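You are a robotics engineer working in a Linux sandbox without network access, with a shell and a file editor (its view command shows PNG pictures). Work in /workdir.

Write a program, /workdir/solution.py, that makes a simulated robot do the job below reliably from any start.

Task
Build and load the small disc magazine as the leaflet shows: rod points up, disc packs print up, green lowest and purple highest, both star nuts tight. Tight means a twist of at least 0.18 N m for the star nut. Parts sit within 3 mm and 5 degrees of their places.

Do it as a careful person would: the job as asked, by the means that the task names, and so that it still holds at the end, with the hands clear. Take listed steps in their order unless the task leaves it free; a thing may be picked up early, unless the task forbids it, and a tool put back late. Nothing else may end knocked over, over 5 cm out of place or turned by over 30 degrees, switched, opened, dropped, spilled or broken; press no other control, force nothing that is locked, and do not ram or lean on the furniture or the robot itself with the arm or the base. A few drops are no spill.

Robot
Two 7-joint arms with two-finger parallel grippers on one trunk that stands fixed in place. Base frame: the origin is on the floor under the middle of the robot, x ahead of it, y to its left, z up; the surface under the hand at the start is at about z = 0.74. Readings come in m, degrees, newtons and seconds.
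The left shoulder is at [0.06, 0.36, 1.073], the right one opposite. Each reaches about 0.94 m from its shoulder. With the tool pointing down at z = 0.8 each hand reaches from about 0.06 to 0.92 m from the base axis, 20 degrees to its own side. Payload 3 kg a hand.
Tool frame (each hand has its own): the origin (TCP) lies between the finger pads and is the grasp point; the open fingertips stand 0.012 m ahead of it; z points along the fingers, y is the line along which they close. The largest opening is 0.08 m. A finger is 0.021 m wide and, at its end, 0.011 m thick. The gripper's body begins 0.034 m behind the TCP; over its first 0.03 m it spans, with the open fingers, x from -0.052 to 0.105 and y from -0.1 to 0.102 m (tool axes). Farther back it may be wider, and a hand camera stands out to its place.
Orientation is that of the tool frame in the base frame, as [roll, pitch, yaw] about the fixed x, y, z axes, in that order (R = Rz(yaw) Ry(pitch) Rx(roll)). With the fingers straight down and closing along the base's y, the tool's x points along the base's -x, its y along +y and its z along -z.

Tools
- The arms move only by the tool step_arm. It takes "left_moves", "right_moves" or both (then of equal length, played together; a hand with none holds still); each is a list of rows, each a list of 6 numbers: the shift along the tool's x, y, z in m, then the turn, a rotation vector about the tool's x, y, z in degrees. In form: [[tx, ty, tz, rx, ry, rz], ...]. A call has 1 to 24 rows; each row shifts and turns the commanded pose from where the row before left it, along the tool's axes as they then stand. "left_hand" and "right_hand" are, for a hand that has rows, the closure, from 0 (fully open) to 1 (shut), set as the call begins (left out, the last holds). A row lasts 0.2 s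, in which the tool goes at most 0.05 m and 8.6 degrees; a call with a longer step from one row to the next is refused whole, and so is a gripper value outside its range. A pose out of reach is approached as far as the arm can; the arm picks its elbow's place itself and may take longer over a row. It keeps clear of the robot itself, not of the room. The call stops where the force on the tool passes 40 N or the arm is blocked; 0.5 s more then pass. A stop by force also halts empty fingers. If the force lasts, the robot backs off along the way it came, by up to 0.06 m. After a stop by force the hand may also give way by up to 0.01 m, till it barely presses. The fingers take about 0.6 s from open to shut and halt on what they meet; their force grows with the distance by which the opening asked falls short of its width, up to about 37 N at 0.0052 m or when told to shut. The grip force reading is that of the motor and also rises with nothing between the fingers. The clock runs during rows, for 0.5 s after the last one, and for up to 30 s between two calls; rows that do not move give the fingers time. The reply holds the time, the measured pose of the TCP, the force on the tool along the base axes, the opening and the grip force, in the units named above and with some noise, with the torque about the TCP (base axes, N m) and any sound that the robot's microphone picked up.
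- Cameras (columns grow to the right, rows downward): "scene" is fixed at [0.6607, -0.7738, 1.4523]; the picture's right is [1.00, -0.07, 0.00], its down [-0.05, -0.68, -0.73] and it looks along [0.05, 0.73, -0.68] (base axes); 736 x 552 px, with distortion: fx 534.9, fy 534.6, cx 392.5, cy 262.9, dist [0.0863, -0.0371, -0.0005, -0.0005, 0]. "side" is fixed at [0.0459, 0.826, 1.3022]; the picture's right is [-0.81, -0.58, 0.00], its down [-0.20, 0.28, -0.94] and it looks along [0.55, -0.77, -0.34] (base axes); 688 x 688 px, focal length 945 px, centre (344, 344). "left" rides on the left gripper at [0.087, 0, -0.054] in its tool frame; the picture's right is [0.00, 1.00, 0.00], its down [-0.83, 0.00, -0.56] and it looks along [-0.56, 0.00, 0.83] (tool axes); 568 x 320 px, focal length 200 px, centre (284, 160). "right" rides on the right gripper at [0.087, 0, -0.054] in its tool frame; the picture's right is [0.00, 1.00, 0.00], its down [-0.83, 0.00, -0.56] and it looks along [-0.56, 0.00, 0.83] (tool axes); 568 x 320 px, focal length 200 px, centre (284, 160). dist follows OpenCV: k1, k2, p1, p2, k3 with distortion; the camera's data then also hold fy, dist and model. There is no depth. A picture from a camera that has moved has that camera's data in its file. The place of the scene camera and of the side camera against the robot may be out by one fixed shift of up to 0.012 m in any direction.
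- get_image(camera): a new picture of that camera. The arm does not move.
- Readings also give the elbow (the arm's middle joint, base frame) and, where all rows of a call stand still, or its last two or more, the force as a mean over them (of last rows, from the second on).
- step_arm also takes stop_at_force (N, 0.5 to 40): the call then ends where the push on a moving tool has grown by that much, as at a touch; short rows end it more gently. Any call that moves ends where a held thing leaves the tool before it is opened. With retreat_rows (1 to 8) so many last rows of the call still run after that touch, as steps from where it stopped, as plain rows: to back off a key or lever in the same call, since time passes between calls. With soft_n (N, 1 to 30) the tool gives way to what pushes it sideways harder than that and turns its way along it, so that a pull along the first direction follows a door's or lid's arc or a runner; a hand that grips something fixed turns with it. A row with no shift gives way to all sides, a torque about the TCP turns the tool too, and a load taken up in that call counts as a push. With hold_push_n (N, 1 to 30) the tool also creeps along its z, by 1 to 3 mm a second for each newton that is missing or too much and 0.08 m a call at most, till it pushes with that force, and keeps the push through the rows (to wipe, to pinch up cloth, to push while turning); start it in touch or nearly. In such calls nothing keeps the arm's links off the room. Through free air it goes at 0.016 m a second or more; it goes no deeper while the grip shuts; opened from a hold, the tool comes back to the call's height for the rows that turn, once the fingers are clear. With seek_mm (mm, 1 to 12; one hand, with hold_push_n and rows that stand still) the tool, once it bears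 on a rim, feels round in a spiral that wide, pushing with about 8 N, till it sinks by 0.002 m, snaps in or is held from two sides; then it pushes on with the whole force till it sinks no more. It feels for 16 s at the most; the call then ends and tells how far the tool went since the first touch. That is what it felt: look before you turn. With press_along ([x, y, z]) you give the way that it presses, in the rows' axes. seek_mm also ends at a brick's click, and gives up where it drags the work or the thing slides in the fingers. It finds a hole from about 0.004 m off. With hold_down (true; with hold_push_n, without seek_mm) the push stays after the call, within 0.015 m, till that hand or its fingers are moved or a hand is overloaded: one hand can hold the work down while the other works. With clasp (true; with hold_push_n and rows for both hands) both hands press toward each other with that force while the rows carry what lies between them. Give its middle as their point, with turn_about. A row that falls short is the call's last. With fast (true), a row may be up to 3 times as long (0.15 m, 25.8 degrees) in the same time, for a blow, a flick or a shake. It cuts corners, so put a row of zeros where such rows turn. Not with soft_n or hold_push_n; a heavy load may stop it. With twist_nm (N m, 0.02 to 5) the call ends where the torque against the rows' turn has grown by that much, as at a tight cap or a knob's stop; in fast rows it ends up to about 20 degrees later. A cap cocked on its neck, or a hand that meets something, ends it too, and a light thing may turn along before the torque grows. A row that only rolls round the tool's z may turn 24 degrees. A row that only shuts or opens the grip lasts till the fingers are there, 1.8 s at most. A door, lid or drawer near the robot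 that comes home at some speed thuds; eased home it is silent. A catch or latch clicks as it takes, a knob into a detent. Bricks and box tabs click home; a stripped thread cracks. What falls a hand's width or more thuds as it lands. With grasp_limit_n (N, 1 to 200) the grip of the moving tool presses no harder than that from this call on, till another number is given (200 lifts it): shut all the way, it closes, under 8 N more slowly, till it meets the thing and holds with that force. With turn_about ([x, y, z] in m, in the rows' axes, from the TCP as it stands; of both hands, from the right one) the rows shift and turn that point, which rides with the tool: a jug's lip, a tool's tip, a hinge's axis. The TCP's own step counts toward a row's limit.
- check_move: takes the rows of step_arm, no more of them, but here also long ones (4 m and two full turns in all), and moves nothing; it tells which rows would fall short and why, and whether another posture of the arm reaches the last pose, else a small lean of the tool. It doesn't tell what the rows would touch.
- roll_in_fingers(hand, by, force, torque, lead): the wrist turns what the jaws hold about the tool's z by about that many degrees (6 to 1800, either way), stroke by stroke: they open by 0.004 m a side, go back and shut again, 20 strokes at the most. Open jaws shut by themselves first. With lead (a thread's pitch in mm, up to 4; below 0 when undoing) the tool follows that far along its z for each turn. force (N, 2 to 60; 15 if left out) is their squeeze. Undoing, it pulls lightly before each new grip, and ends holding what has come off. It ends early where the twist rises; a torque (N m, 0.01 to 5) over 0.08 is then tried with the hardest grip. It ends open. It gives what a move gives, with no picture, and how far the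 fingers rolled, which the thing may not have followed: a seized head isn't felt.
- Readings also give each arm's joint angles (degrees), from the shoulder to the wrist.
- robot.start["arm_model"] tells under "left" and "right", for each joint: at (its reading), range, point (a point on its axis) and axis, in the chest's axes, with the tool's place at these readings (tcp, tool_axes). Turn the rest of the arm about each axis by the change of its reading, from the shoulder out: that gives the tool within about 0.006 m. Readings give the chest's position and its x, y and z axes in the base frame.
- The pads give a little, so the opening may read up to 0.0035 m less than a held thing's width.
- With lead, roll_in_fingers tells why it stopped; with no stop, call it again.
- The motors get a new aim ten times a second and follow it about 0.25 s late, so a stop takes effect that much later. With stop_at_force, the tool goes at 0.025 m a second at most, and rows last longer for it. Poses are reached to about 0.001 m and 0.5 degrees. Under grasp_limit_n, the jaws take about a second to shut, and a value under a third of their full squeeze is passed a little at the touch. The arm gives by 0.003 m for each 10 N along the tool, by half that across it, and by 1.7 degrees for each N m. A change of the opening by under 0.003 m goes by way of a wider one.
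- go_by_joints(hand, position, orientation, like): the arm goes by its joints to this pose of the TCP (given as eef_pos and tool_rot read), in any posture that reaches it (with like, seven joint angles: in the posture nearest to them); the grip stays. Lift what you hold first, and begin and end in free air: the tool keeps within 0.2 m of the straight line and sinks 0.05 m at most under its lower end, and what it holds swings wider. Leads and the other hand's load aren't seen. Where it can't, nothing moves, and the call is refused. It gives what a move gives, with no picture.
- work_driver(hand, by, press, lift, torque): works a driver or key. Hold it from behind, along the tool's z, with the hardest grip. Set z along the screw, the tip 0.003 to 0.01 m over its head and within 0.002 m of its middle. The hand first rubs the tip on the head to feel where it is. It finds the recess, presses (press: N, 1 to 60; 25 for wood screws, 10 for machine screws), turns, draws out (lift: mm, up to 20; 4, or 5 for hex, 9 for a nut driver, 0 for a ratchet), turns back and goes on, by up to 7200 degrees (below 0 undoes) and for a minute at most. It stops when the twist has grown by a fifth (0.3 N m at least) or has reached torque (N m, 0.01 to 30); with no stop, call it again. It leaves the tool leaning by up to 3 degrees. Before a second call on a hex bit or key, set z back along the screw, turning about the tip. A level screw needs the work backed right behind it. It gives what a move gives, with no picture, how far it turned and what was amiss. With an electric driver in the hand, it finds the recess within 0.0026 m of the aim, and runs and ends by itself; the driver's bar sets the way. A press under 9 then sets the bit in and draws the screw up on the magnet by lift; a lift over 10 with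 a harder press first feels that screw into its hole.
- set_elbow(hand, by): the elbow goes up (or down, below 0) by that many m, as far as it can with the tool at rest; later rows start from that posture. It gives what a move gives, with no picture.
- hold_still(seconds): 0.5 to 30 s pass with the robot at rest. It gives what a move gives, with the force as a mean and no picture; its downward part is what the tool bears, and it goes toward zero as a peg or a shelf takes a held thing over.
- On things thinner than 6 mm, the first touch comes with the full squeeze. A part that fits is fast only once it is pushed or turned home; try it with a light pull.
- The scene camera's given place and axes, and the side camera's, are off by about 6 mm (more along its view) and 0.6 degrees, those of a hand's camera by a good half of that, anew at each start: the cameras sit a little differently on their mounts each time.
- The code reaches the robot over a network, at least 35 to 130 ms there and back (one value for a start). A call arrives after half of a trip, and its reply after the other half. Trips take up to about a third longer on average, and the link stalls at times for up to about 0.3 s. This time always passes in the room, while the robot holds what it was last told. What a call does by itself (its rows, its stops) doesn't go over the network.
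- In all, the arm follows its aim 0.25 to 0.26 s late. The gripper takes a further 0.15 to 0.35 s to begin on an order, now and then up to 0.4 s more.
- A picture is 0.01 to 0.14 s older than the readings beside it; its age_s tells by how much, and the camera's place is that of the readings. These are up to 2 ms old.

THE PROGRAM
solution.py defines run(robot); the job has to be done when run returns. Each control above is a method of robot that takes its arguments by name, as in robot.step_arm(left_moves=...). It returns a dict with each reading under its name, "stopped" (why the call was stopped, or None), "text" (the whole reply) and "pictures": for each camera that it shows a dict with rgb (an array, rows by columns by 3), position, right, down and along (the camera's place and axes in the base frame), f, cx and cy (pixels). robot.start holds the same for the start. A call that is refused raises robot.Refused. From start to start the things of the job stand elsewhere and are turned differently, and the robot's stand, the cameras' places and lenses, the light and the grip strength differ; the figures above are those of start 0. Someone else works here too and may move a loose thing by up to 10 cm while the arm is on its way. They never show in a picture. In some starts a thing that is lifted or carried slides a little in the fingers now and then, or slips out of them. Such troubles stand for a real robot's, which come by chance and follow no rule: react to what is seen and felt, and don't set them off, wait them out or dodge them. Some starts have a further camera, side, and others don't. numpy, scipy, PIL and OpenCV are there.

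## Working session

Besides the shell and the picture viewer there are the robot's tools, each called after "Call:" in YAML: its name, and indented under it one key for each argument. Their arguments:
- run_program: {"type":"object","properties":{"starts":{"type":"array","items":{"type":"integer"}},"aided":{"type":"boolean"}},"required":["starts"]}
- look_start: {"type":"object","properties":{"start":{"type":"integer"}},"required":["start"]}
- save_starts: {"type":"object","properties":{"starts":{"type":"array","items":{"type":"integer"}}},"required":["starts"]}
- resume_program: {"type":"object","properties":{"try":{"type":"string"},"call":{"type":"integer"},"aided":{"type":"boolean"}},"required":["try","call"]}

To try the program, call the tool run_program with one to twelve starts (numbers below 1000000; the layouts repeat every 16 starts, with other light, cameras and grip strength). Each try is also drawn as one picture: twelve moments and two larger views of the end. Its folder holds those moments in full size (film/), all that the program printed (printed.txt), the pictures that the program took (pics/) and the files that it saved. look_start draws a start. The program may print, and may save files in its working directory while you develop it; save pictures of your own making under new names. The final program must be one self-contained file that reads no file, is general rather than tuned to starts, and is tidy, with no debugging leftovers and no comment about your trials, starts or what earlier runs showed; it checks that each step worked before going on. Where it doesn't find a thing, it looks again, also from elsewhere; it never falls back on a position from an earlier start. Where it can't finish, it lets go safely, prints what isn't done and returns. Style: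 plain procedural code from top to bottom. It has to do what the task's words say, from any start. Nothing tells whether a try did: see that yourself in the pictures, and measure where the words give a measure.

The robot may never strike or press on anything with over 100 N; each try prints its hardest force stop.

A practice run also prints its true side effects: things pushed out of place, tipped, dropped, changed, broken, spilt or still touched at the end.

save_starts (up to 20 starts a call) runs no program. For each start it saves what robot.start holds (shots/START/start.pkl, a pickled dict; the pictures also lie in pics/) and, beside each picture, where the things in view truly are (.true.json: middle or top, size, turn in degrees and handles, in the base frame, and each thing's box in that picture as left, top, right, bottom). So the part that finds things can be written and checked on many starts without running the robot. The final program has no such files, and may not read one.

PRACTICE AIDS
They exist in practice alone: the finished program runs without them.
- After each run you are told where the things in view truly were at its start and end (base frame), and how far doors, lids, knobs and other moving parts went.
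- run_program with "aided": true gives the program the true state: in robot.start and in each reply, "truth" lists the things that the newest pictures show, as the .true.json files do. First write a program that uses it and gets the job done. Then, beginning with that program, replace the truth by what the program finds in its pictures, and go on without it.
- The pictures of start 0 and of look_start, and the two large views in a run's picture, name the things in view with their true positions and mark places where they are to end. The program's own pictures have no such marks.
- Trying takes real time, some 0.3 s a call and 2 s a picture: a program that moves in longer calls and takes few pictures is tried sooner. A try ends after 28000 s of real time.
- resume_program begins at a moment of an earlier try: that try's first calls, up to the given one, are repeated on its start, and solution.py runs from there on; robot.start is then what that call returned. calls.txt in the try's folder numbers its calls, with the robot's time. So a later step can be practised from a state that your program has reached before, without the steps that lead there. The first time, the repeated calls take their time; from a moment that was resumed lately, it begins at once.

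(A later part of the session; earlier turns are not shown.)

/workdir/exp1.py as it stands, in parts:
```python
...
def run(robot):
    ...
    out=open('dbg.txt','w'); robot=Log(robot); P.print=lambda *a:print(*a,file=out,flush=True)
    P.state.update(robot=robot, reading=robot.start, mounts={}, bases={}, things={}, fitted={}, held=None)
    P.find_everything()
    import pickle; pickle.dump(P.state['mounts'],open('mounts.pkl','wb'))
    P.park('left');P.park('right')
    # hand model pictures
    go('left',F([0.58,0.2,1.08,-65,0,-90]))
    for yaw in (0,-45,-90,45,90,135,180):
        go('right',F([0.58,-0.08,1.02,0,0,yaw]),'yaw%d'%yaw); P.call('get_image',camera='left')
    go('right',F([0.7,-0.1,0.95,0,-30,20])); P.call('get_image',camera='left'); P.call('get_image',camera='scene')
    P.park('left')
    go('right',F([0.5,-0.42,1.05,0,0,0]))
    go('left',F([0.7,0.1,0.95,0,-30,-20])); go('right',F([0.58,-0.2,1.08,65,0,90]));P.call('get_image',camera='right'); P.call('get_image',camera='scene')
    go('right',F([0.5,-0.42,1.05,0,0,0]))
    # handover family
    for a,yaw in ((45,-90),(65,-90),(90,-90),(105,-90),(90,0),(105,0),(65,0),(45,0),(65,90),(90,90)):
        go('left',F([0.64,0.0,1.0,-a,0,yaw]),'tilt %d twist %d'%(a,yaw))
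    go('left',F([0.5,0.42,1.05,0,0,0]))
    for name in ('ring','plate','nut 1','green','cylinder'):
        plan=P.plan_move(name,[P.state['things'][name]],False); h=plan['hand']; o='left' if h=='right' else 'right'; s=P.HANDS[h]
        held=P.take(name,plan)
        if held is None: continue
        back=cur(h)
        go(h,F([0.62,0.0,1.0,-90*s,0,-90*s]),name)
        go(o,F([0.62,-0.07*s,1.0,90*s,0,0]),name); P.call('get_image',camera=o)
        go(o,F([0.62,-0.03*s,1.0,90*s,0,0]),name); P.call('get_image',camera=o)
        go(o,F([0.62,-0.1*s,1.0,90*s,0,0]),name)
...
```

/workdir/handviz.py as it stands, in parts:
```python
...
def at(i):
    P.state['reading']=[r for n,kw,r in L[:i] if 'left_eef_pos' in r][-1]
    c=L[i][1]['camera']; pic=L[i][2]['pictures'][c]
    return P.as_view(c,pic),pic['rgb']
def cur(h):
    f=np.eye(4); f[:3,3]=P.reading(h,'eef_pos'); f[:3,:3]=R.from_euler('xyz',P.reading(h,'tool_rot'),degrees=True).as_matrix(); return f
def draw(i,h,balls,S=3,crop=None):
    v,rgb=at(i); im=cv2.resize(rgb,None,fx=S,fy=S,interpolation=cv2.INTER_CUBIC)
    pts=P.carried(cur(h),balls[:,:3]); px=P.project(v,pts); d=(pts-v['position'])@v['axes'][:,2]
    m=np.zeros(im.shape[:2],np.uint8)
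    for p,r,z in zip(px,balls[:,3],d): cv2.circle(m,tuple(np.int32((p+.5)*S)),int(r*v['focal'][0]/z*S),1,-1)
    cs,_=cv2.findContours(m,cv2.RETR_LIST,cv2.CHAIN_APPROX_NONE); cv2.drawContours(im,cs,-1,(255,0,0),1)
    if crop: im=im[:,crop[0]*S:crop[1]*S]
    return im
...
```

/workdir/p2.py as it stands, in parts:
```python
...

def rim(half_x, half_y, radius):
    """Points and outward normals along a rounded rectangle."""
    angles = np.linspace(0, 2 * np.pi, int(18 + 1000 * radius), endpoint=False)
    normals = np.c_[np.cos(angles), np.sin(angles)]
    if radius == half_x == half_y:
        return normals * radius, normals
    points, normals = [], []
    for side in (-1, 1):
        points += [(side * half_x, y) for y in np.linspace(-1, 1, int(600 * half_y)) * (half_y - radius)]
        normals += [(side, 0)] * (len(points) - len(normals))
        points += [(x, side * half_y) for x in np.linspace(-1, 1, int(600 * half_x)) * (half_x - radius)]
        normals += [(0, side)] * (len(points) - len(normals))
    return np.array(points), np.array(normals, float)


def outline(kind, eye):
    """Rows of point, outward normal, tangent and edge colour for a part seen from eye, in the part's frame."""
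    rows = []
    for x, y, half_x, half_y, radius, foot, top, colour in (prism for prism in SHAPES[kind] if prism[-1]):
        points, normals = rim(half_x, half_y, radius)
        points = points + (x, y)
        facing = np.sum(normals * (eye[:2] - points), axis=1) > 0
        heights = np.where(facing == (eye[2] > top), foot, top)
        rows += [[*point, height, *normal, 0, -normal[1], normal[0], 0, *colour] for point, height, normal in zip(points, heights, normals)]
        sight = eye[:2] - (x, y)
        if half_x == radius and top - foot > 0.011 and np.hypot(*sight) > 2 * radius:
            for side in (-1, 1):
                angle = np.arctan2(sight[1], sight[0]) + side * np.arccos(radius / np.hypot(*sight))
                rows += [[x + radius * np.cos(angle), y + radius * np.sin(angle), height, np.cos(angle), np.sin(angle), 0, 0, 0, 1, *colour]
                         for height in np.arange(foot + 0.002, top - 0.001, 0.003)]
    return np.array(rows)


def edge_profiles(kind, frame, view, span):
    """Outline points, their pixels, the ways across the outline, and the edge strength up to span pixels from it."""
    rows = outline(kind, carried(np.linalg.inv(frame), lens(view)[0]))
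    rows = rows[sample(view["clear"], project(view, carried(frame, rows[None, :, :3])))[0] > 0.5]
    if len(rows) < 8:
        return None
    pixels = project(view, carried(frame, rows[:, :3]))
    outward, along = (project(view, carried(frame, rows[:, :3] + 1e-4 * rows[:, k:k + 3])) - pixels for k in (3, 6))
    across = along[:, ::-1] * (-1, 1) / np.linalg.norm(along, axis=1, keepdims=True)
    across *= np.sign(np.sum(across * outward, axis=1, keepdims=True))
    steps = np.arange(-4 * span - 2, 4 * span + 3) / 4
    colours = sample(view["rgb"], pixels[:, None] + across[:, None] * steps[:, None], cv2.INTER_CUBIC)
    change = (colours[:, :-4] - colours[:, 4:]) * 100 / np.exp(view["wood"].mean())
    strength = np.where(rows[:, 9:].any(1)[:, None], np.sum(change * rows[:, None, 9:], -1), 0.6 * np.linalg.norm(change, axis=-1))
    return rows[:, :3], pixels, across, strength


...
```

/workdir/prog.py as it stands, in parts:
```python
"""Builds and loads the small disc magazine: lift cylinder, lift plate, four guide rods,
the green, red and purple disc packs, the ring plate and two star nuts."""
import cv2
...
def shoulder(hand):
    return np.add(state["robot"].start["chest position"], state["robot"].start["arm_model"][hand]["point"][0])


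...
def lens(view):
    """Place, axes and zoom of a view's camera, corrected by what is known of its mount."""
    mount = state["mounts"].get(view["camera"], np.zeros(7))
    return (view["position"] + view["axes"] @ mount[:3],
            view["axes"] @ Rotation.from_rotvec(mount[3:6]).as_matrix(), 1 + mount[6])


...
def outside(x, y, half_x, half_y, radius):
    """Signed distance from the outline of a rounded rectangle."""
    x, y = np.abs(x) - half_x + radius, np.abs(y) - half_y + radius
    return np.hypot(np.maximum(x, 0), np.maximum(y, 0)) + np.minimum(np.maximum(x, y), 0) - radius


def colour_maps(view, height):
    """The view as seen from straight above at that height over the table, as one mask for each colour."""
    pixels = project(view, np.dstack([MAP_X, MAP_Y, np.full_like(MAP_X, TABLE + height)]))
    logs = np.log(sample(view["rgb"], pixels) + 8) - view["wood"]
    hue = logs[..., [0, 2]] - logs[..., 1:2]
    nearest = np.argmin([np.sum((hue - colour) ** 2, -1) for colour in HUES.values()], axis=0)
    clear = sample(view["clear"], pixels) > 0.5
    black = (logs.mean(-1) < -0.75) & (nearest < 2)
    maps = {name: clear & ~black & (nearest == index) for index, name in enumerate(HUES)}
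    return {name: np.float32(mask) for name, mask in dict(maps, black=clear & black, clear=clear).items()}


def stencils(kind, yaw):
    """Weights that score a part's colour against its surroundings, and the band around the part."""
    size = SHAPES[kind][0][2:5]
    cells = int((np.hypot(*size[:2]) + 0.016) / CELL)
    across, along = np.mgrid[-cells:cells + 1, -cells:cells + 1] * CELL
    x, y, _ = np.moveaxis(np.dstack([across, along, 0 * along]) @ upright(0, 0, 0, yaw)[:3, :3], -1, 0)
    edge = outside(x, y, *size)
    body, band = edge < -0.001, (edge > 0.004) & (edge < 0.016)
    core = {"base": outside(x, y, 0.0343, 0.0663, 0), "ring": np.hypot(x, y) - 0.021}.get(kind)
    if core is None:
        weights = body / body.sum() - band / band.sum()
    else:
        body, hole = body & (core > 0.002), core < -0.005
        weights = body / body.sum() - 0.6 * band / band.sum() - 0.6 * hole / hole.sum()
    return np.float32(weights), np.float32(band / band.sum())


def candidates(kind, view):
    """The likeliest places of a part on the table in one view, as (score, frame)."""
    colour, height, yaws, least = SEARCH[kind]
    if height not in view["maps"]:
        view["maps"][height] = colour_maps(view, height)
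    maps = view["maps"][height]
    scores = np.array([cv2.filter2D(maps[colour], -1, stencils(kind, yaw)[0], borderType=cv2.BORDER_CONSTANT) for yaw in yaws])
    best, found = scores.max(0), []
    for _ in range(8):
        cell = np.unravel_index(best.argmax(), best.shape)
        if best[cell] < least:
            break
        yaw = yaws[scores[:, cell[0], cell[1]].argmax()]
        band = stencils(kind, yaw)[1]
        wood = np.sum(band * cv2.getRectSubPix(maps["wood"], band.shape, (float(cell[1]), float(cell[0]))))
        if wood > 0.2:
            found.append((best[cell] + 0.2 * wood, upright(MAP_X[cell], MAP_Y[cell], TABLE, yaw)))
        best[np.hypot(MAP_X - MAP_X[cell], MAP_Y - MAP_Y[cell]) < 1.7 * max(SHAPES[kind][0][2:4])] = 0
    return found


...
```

View /workdir/v/a.png

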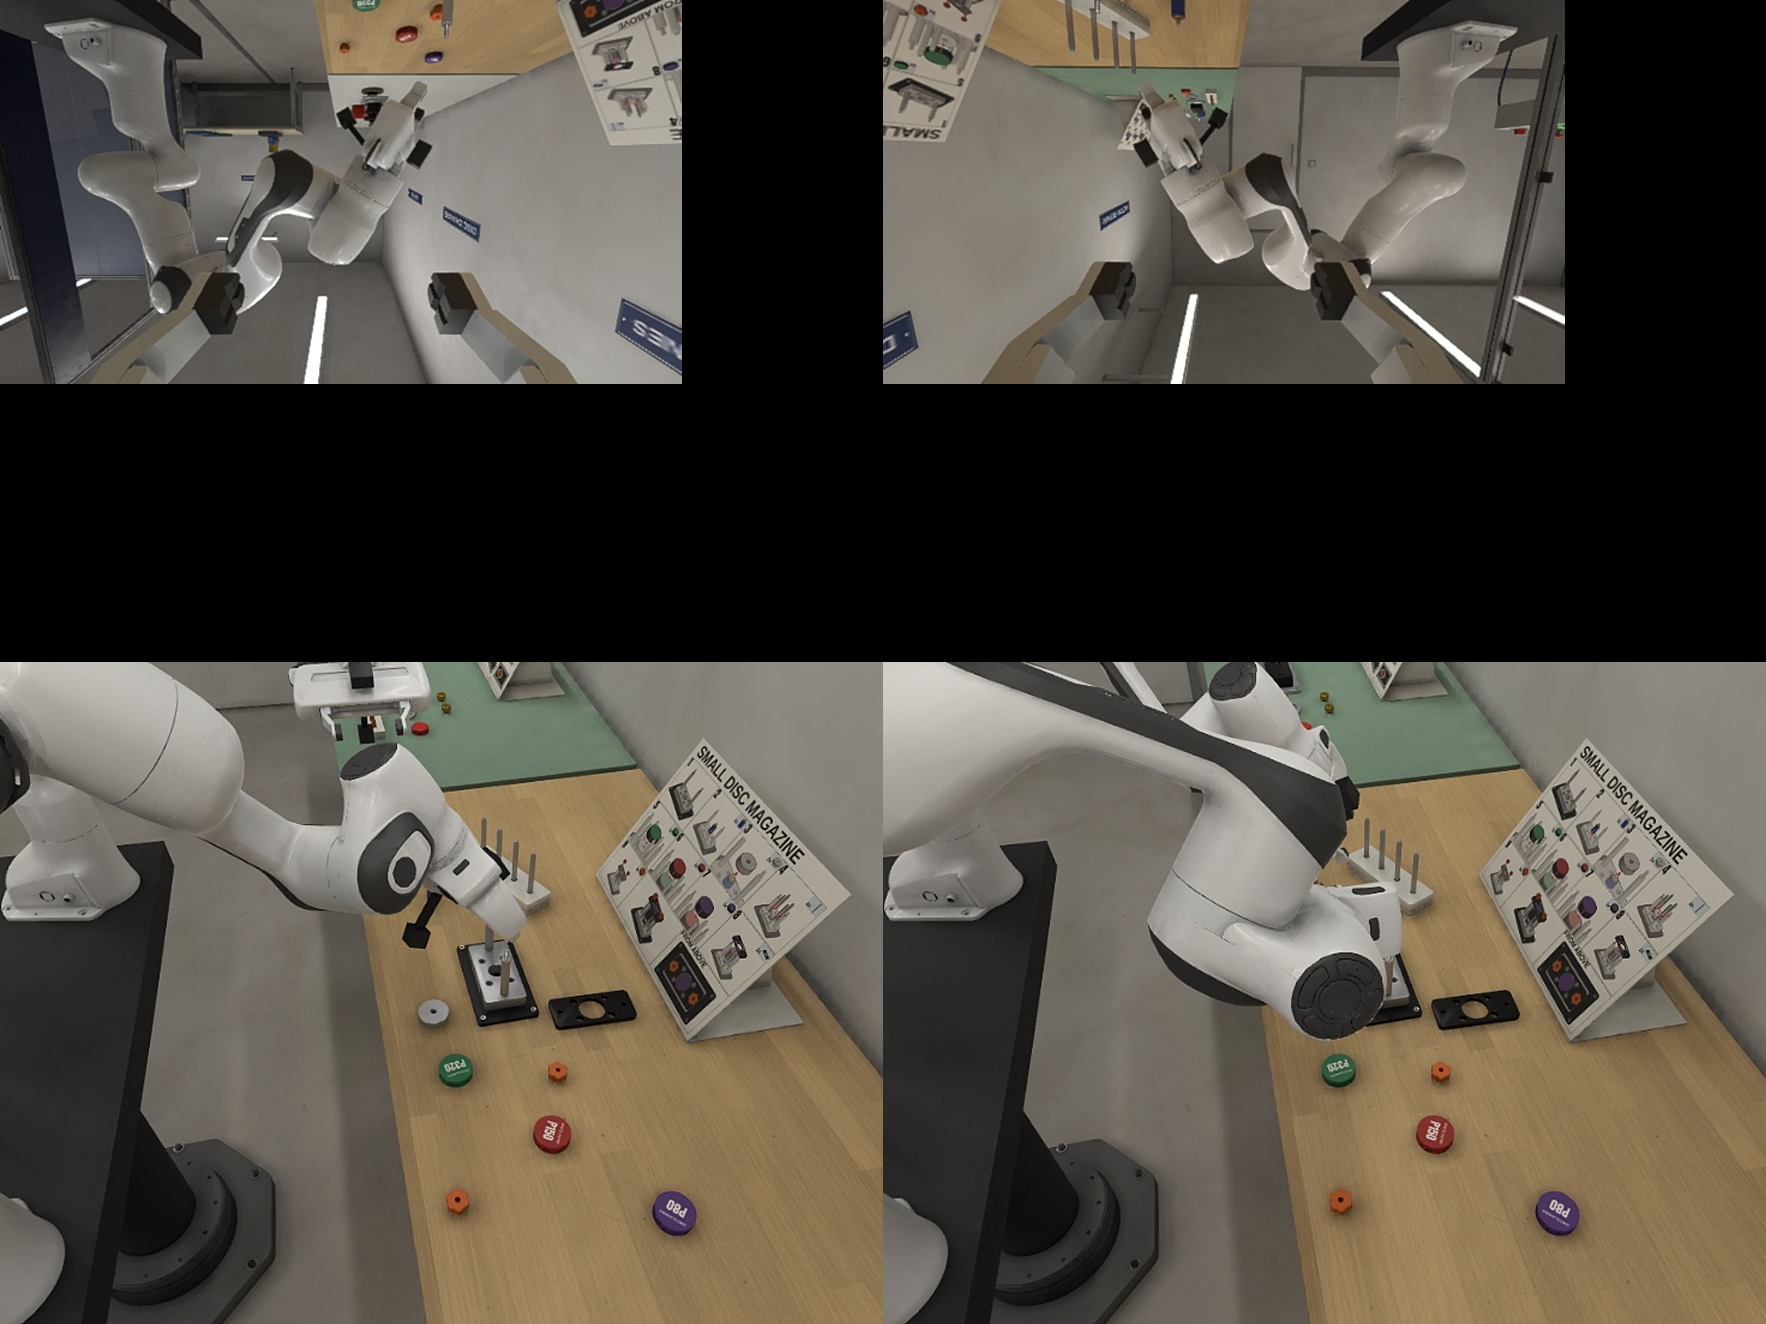

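```bash
cd /workdir && cat > p1.py <<'E'
"""Builds and loads the small disc magazine: lift cylinder, lift plate, four guide rods,
the green, red and purple disc packs, the ring plate and two star nuts."""
import cv2
import numpy as np
from numpy.linalg import inv, norm
from scipy.spatial.transform import Rotation

# ---------------------------------------------------------------- the robot

HANDS = {"left": 1, "right": -1}
OTHER = {"left": "right", "right": "left"}
ARM, WRIST_OFFSET, HAND_LENGTH = 0.716, 0.088, 0.207
OPEN = 0.08
STILL = [0.0] * 6
UP = np.array([0, 0, 1.0])
DOWN = np.diag([-1.0, 1, -1, 1])

# ---------------------------------------------------------------- the parts

TABLE = 0.74
ROD_HOLES = [(x, y) for x in (0.018, -0.018) for y in (0.0255, -0.0255)]
POSTS = [(0, -0.052), (0, 0.052)]
BLOCK_HOLES = {"rod 1": -0.069, "rod 2": -0.023, "rod 3": 0.023, "rod 4": 0.069}
PACKS = ("green", "red", "purple")
LOOSE = ("block", "ring", *PACKS, "plate", "cylinder", "nut 1", "nut 2")
STEPS = ("cylinder", "plate", "rod", "rod", "rod", "rod", *PACKS, "ring", "nut", "nut")

# How the colour changes across an outline, from outside to inside; ANY takes every change.
LIGHT, DARK, ANY = (0.4, 0.4, 0.4), (-0.4, -0.4, -0.4), (0, 0, 0)
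PALE, BLUE, YELLOW, GREEN, RED, PURPLE = (-0.3, 0, 1), (-1, 0, 1), (1, 0, -1), (-1, 1, 0), (1, -1, 0), (0, -1, 1)

# Each part is a list of upright prisms: x, y, half length, half width, corner radius, foot, top, edge colour.
# A prism without height is an outline on a face that looks up; one without a colour is not looked for.
SHAPES = {
    "base": [(0, 0, 0.0497, 0.0897, 0.004, 0.0005, 0.007, DARK), (0, 0, 0.0341, 0.0662, 0.004, 0.0272, 0.0272, LIGHT),
             (0, 0, 0.0133, 0.0133, 0.0133, 0.0265, 0.0265, DARK)]
            + [(x, y, 0.0054, 0.0054, 0.0054, 0.0267, 0.0267, DARK) for x, y in ROD_HOLES]
            + [(x, y, 0.007, 0.007, 0.007, 0.07, 0.105, ANY) for x, y in POSTS]
            + [(x, y, 0.0027, 0.0027, 0.0027, 0.105, 0.1205, ANY) for x, y in POSTS],
    "block": [(0, 0, 0.095, 0.03, 0.004, 0.0274, 0.0274, PALE)],
    "rod": [(0, 0, 0.005, 0.005, 0.005, 0, 0.098, ANY), (0, 0, 0.003, 0.003, 0.003, 0.098, 0.106, None)],
    "cylinder": [(0, 0, 0.0125, 0.0125, 0.0125, 0.001, 0.034, BLUE), (0, 0, 0.0089, 0.0089, 0.0089, 0.0355, 0.0355, YELLOW),
                 (0, 0, 0.004, 0.004, 0.004, 0.037, 0.049, None)],
    "plate": [(0, 0, 0.0245, 0.0245, 0.0245, 0.0128, 0.0128, PALE), (0, 0, 0.0048, 0.0048, 0.0048, 0.0134, 0.0134, DARK),
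              (0, 0, 0.0245, 0.0245, 0.0245, 0, 0.0134, None)],
    "green": [(0, 0, 0.0246, 0.0246, 0.0246, 0.0006, 0.0143, GREEN)],
    "red": [(0, 0, 0.0246, 0.0246, 0.0246, 0.0006, 0.0143, RED)],
    "purple": [(0, 0, 0.0246, 0.0246, 0.0246, 0.0006, 0.0143, PURPLE)],
    "ring": [(0, 0, 0.0286, 0.0656, 0.008, 0, 0.0091, DARK)],
    "nut": [(0, 0, 0.0135, 0.0135, 0.0135, 0.0065, 0.0172, RED), (0, 0, 0.0032, 0.0032, 0.0032, 0.0172, 0.0172, DARK),
            (0, 0, 0.0095, 0.0095, 0.0095, 0, 0.0065, None)],
}

# Colours as log(red / green) and log(blue / green), taken against the wood of the table.
HUES = {"wood": (0, 0), "grey": (-0.15, 0.29), "blue": (-0.32, 0.78), "green": (-0.68, -0.04),
        "red": (0.75, 0.24), "purple": (0.16, 0.83), "orange": (0.48, -0.34)}

state = {}


class Mishap(Exception):
    """A step went wrong and is to be begun again."""


class Stuck(Exception):
    """The job cannot be finished."""


def call(name, **arguments):
    reply = getattr(state["robot"], name)(**arguments)
    if "left_eef_pos" in reply:
        state["reading"] = reply
    return reply


def reading(hand, name):
    return state["reading"][hand + "_" + name]


def kind_of(name):
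    return name.split()[0]


# ---------------------------------------------------------------- geometry
# Frames are 4 x 4 matrices, or stacks of them. A part's origin is the middle of its underside.

def unit(vectors):
    return vectors / (norm(vectors, axis=-1, keepdims=True) + 1e-12)


def rotated(vectors):
    """Frames at the origin, turned by rotation vectors in degrees."""
    vectors = np.array(vectors, float)
    frames = np.tile(np.eye(4), vectors.shape[:-1] + (1, 1))
    frames[..., :3, :3] = Rotation.from_rotvec(vectors.reshape(-1, 3), degrees=True).as_matrix().reshape(vectors.shape + (3,))
    return frames


def turn(axis, degrees):
    return rotated(np.multiply.outer(degrees, np.eye(3)["xyz".index(axis)]))


def shifted(frames, by):
    offsets = np.zeros(np.shape(by)[:-1] + (4, 4))
    offsets[..., :3, 3] = by
    return frames + offsets


def upright(x, y, z=0.0, yaw=0.0):
    return shifted(turn("z", yaw), (x, y, z))


def at_height(frame, z):
    return shifted(frame, (z - frame[2, 3]) * UP)


def heading(frames):
    return np.degrees(np.arctan2(frames[..., 1, 0], frames[..., 0, 0]))


def is_upright(frame):
    return frame[2, 2] > 0.9999


def carried(frames, points):
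    return np.asarray(points) @ np.swapaxes(frames[..., :3, :3], -1, -2) + frames[..., None, :3, 3]


def outside(x, y, half_x, half_y, radius):
    """Signed distance from the outline of a rounded rectangle."""
    x, y = np.abs(x) - half_x + radius, np.abs(y) - half_y + radius
    return np.hypot(np.maximum(x, 0), np.maximum(y, 0)) + np.minimum(np.maximum(x, y), 0) - radius


def rim(half_x, half_y, radius):
    """Points and outward normals along a rounded rectangle."""
    angles = np.linspace(0, 2 * np.pi, int(18 + 1000 * radius), endpoint=False)
    normals = np.c_[np.cos(angles), np.sin(angles)]
    if radius == half_x == half_y:
        return normals * radius, normals
    points, normals = [], []
    for side in (-1, 1):
        points += [(side * half_x, y) for y in np.linspace(-1, 1, int(600 * half_y)) * (half_y - radius)]
        normals += [(side, 0)] * (len(points) - len(normals))
        points += [(x, side * half_y) for x in np.linspace(-1, 1, int(600 * half_x)) * (half_x - radius)]
        normals += [(0, side)] * (len(points) - len(normals))
    return np.array(points), np.array(normals, float)


def skin(kind):
    """Points on the sides of a loose part."""
    points = []
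    for _, _, half_x, half_y, radius, foot, top, _ in SHAPES[kind]:
        around = rim(half_x, half_y, radius)[0]
        if top > foot:
            points += [(*point, z) for index, z in enumerate(np.linspace(foot, top, int((top - foot) / 0.007) + 2))
                       for point in around[index % 4::4]]
    return np.array(points)


def tool_of(hand):
    angles = Rotation.from_euler("xyz", reading(hand, "tool_rot"), degrees=True)
    return shifted(rotated(angles.as_rotvec(degrees=True)), reading(hand, "eef_pos"))


def shoulder(hand):
    return np.add(state["robot"].start["chest position"], state["robot"].start["arm_model"][hand]["point"][0])


def bearing(hand, places):
    away = np.asarray(places)[..., :2] - shoulder(hand)[:2]
    return np.degrees(np.arctan2(away[..., 1], away[..., 0]))


def as_poses(hand, tools, last_joint=-45):
    """Tool frames as x, y, z, lean about x and y, and yaw on the turn that puts the last joint nearest to that angle."""
    axis = tools[..., :3, 2]
    lean = unit(np.cross(axis, UP)) * np.degrees(np.arccos(np.clip(-axis[..., 2:], -1, 1)))
    middle = bearing(hand, tools[..., :3, 3]) + HANDS[hand] * last_joint
    yaw = middle + (heading(rotated(-lean) @ tools @ DOWN) - middle + 180) % 360 - 180
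    return np.concatenate([tools[..., :3, 3], lean[..., :2], yaw[..., None]], -1)


def as_tools(poses):
    poses = np.asarray(poses, float)
    return shifted(rotated(poses[..., 3:] * (1, 1, 0)) @ turn("z", poses[..., 5]) @ DOWN, poses[..., :3])


def wrist(hand, tools):
    axis = tools[..., :3, 2]
    flange = tools[..., :3, 3] - HAND_LENGTH * axis
    return flange - WRIST_OFFSET * unit(np.cross(axis, np.cross(flange - shoulder(hand), axis)))


def spare_reach(hand, tools):
    return ARM - norm(wrist(hand, tools) - shoulder(hand), axis=-1)


def within_reach(hand, tools, spare):
    """The tool frames, drawn in toward the shoulder where the arm is too short for them."""
    inward = unit((shoulder(hand) - tools[..., :3, 3]) * (1, 1, 0))
    for _ in range(3):
        tools = shifted(tools, inward * np.maximum(spare - spare_reach(hand, tools), 0)[..., None])
    return tools


# ---------------------------------------------------------------- pictures

def finger_corners(width):
    return [np.array([(x, side * (width / 2 + out), z) for x in (-0.0105, 0.0105)
                      for out, z in ((0, 0.012), (0.011, 0.012), (0, -0.034), (0.026, -0.034))]) for side in (-1, 1)]


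def lens(view):
    """Place, axes and zoom of a view's camera, corrected by what is known of its mount."""
    mount = state["mounts"].get(view["hand"], np.zeros(7))
    return (view["position"] + view["axes"] @ mount[:3],
            view["axes"] @ Rotation.from_rotvec(mount[3:6]).as_matrix(), 1 + mount[6])


def project(view, points):
    eye, axes, zoom = lens(view)
    local = (points - eye) @ axes
    flat = local[..., :2] / np.maximum(local[..., 2:], 1e-3)
    square = np.minimum(np.sum(flat ** 2, -1, keepdims=True), 1)
    return view["centre"] + zoom * view["focal"] * flat * (1 + view["dist"][0] * square + view["dist"][1] * square ** 2)


def sample(image, pixels, method=cv2.INTER_LINEAR):
    return cv2.remap(image, np.float32(np.clip(pixels, -9, 9999)), None, method)


def paint(mask, view, points, margin):
    """Clears the part of a picture's mask that the hull of the points covers, with a margin in pixels."""
    hull = cv2.convexHull(np.int32(np.clip(project(view, points), -9999, 9999) + 0.5))
    cv2.fillPoly(mask, [hull], 0)
    cv2.polylines(mask, [hull], True, 0, 2 * margin)


def as_view(hand, picture):
    rgb = np.float32(picture["rgb"])
    logs = np.log(rgb + 8)
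    hue = (logs[..., [0, 2]] - logs[..., 1:2]).reshape(-1, 2)
    warm = (np.abs(hue[:, 0] - 0.18) < 0.17) & (np.abs(hue[:, 1] + 0.36) < 0.2)
    view = {"hand": hand, "maps": {}, "rgb": cv2.GaussianBlur(rgb, (0, 0), 0.7), "position": np.array(picture["position"]),
            "axes": Rotation.from_matrix(np.c_[picture["right"], picture["down"], picture["along"]]).as_matrix(),
            "focal": np.array([picture["f"], picture.get("fy", picture["f"])]), "dist": picture.get("dist", (0, 0)),
            "centre": np.array([picture["cx"], picture["cy"]]) - 0.5, "clear": np.zeros(rgb.shape[:2], np.float32),
            "wood": np.median(logs.reshape(-1, 3)[warm] if warm.any() else logs.reshape(-1, 3), axis=0)}
    view["clear"][2:-20, 2:-2] = 1
    for corners in finger_corners(reading(hand, "width")):
        paint(view["clear"], view, carried(tool_of(hand), corners), 3 if hand in state["mounts"] else 15)
    return view


def look(hand):
    return as_view(hand, call("get_image", camera=hand)["pictures"][hand])


def colour_masks(view, rgb):
    """One mask for each colour, from pixels of that view."""
    logs = np.log(rgb + 8) - view["wood"]
    hue = logs[..., [0, 2]] - logs[..., 1:2]
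    nearest = np.argmin([np.sum((hue - colour) ** 2, -1) for colour in HUES.values()], axis=0)
    black = (logs.mean(-1) < -0.75) & (nearest < 2)
    return dict({name: ~black & (nearest == index) for index, name in enumerate(HUES)}, black=black)


# ---------------------------------------------------------------- finding upright parts roughly, by colour and size

CELL = 0.003
MAP_X, MAP_Y = np.meshgrid(np.arange(0.42, 1.12, CELL), np.arange(-0.78, 0.78, CELL), indexing="ij")

# For each part: its colour, the height at which that is mapped, the turns to try and the least score.
SEARCH = {"base": ("black", 0.007, range(-90, 90, 6), 0.45), "block": ("grey", 0.02, range(0, 180, 6), 0.5),
          "ring": ("black", 0.007, range(0, 180, 6), 0.5), "plate": ("grey", 0.011, [0], 0.55),
          "cylinder": ("blue", 0.02, [0], 0.2), "nut": ("orange", 0.013, [0], 0.35),
          **{colour: (colour, 0.011, [0], 0.35) for colour in PACKS}}


def colour_maps(view, height):
    """The view as seen from straight above at that height over the table, as one mask for each colour."""
    pixels = project(view, np.dstack([MAP_X, MAP_Y, np.full_like(MAP_X, TABLE + height)]))
    clear = sample(view["clear"], pixels) > 0.5
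    return {name: np.float32(clear & mask) for name, mask in colour_masks(view, sample(view["rgb"], pixels)).items()}


def stencils(kind, yaw):
    """Weights that score a part's colour against its surroundings, and the band around the part."""
    size = SHAPES[kind][0][2:5]
    cells = int((np.hypot(*size[:2]) + 0.016) / CELL)
    across, along = np.mgrid[-cells:cells + 1, -cells:cells + 1] * CELL
    x, y = np.moveaxis(np.dstack([across, along]) @ turn("z", yaw)[:2, :2], -1, 0)
    edge = outside(x, y, *size)
    body, band = edge < -0.001, (edge > 0.004) & (edge < 0.016)
    core = {"base": outside(x, y, 0.0343, 0.0663, 0), "ring": np.hypot(x, y) - 0.021}.get(kind)
    if core is None:
        weights = body / body.sum() - band / band.sum()
    else:
        body, hole = body & (core > 0.002), core < -0.005
        weights = body / body.sum() - 0.6 * band / band.sum() - 0.6 * hole / hole.sum()
    return np.float32(weights), np.float32(band / band.sum())


def candidates(kind, view):
    """The likeliest places of a part on the table in one view, as (score, frame)."""
    colour, height, yaws, least = SEARCH[kind]
    if height not in view["maps"]:
        view["maps"][height] = colour_maps(view, height)
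    maps = view["maps"][height]
    scores = np.array([cv2.filter2D(maps[colour], -1, stencils(kind, yaw)[0], borderType=cv2.BORDER_CONSTANT) for yaw in yaws])
    best, found = scores.max(0), []
    for _ in range(8):
        cell = np.unravel_index(best.argmax(), best.shape)
        if best[cell] < least:
            break
        yaw = yaws[scores[:, cell[0], cell[1]].argmax()]
        band = stencils(kind, yaw)[1]
        wood = np.sum(band * cv2.getRectSubPix(maps["wood"], band.shape, (float(cell[1]), float(cell[0]))))
        if wood > 0.2:
            found.append((best[cell] + 0.2 * wood, upright(MAP_X[cell], MAP_Y[cell], TABLE, yaw)))
        best[np.hypot(MAP_X - MAP_X[cell], MAP_Y - MAP_Y[cell]) < 1.7 * max(SHAPES[kind][0][2:4])] = 0
    return found
E
python - <<'E'
s=open('/workdir/old/p2.py').read()
a=s.index('def rim('); b=s.index('def edge_profiles')
s=s[:a]+'''def outline(kind, eye):
    """Rows of point, outward normal, tangent and edge colour for a part seen from eye, in the part's frame."""
    rows = []
    for x, y, half_x, half_y, radius, foot, top, colour in (prism for prism in SHAPES[kind] if prism[-1]):
        points, normals = rim(half_x, half_y, radius)
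        points = points + (x, y)
        facing = np.sum(normals * (eye[:2] - points), axis=1) > 0
        for height, side, seen in ((foot, -1, eye[2] < foot < top), (top, 1, eye[2] > top)):
            rows += [[*point, height, *normal * seen, side * (not seen), -normal[1], normal[0], 0, *colour]
                     for point, normal in zip(points[facing != seen], normals[facing != seen]) if foot < top or eye[2] > top]
        sight = eye[:2] - (x, y)
        if half_x == radius and top - foot > 0.011 and np.hypot(*sight) > 2 * radius:
            for side in (-1, 1):
                angle = np.arctan2(sight[1], sight[0]) + side * np.arccos(radius / np.hypot(*sight))
                rows += [[x + radius * np.cos(angle), y + radius * np.sin(angle), height, np.cos(angle), np.sin(angle), 0, 0, 0, 1, *colour]
                         for height in np.arange(foot + 0.002, top - 0.001, 0.003)]
    return np.array(rows).reshape(-1, 12)


'''+s[b:]
open('/workdir/p2.py','w').write(s)
E
```

```text
(no output)
```

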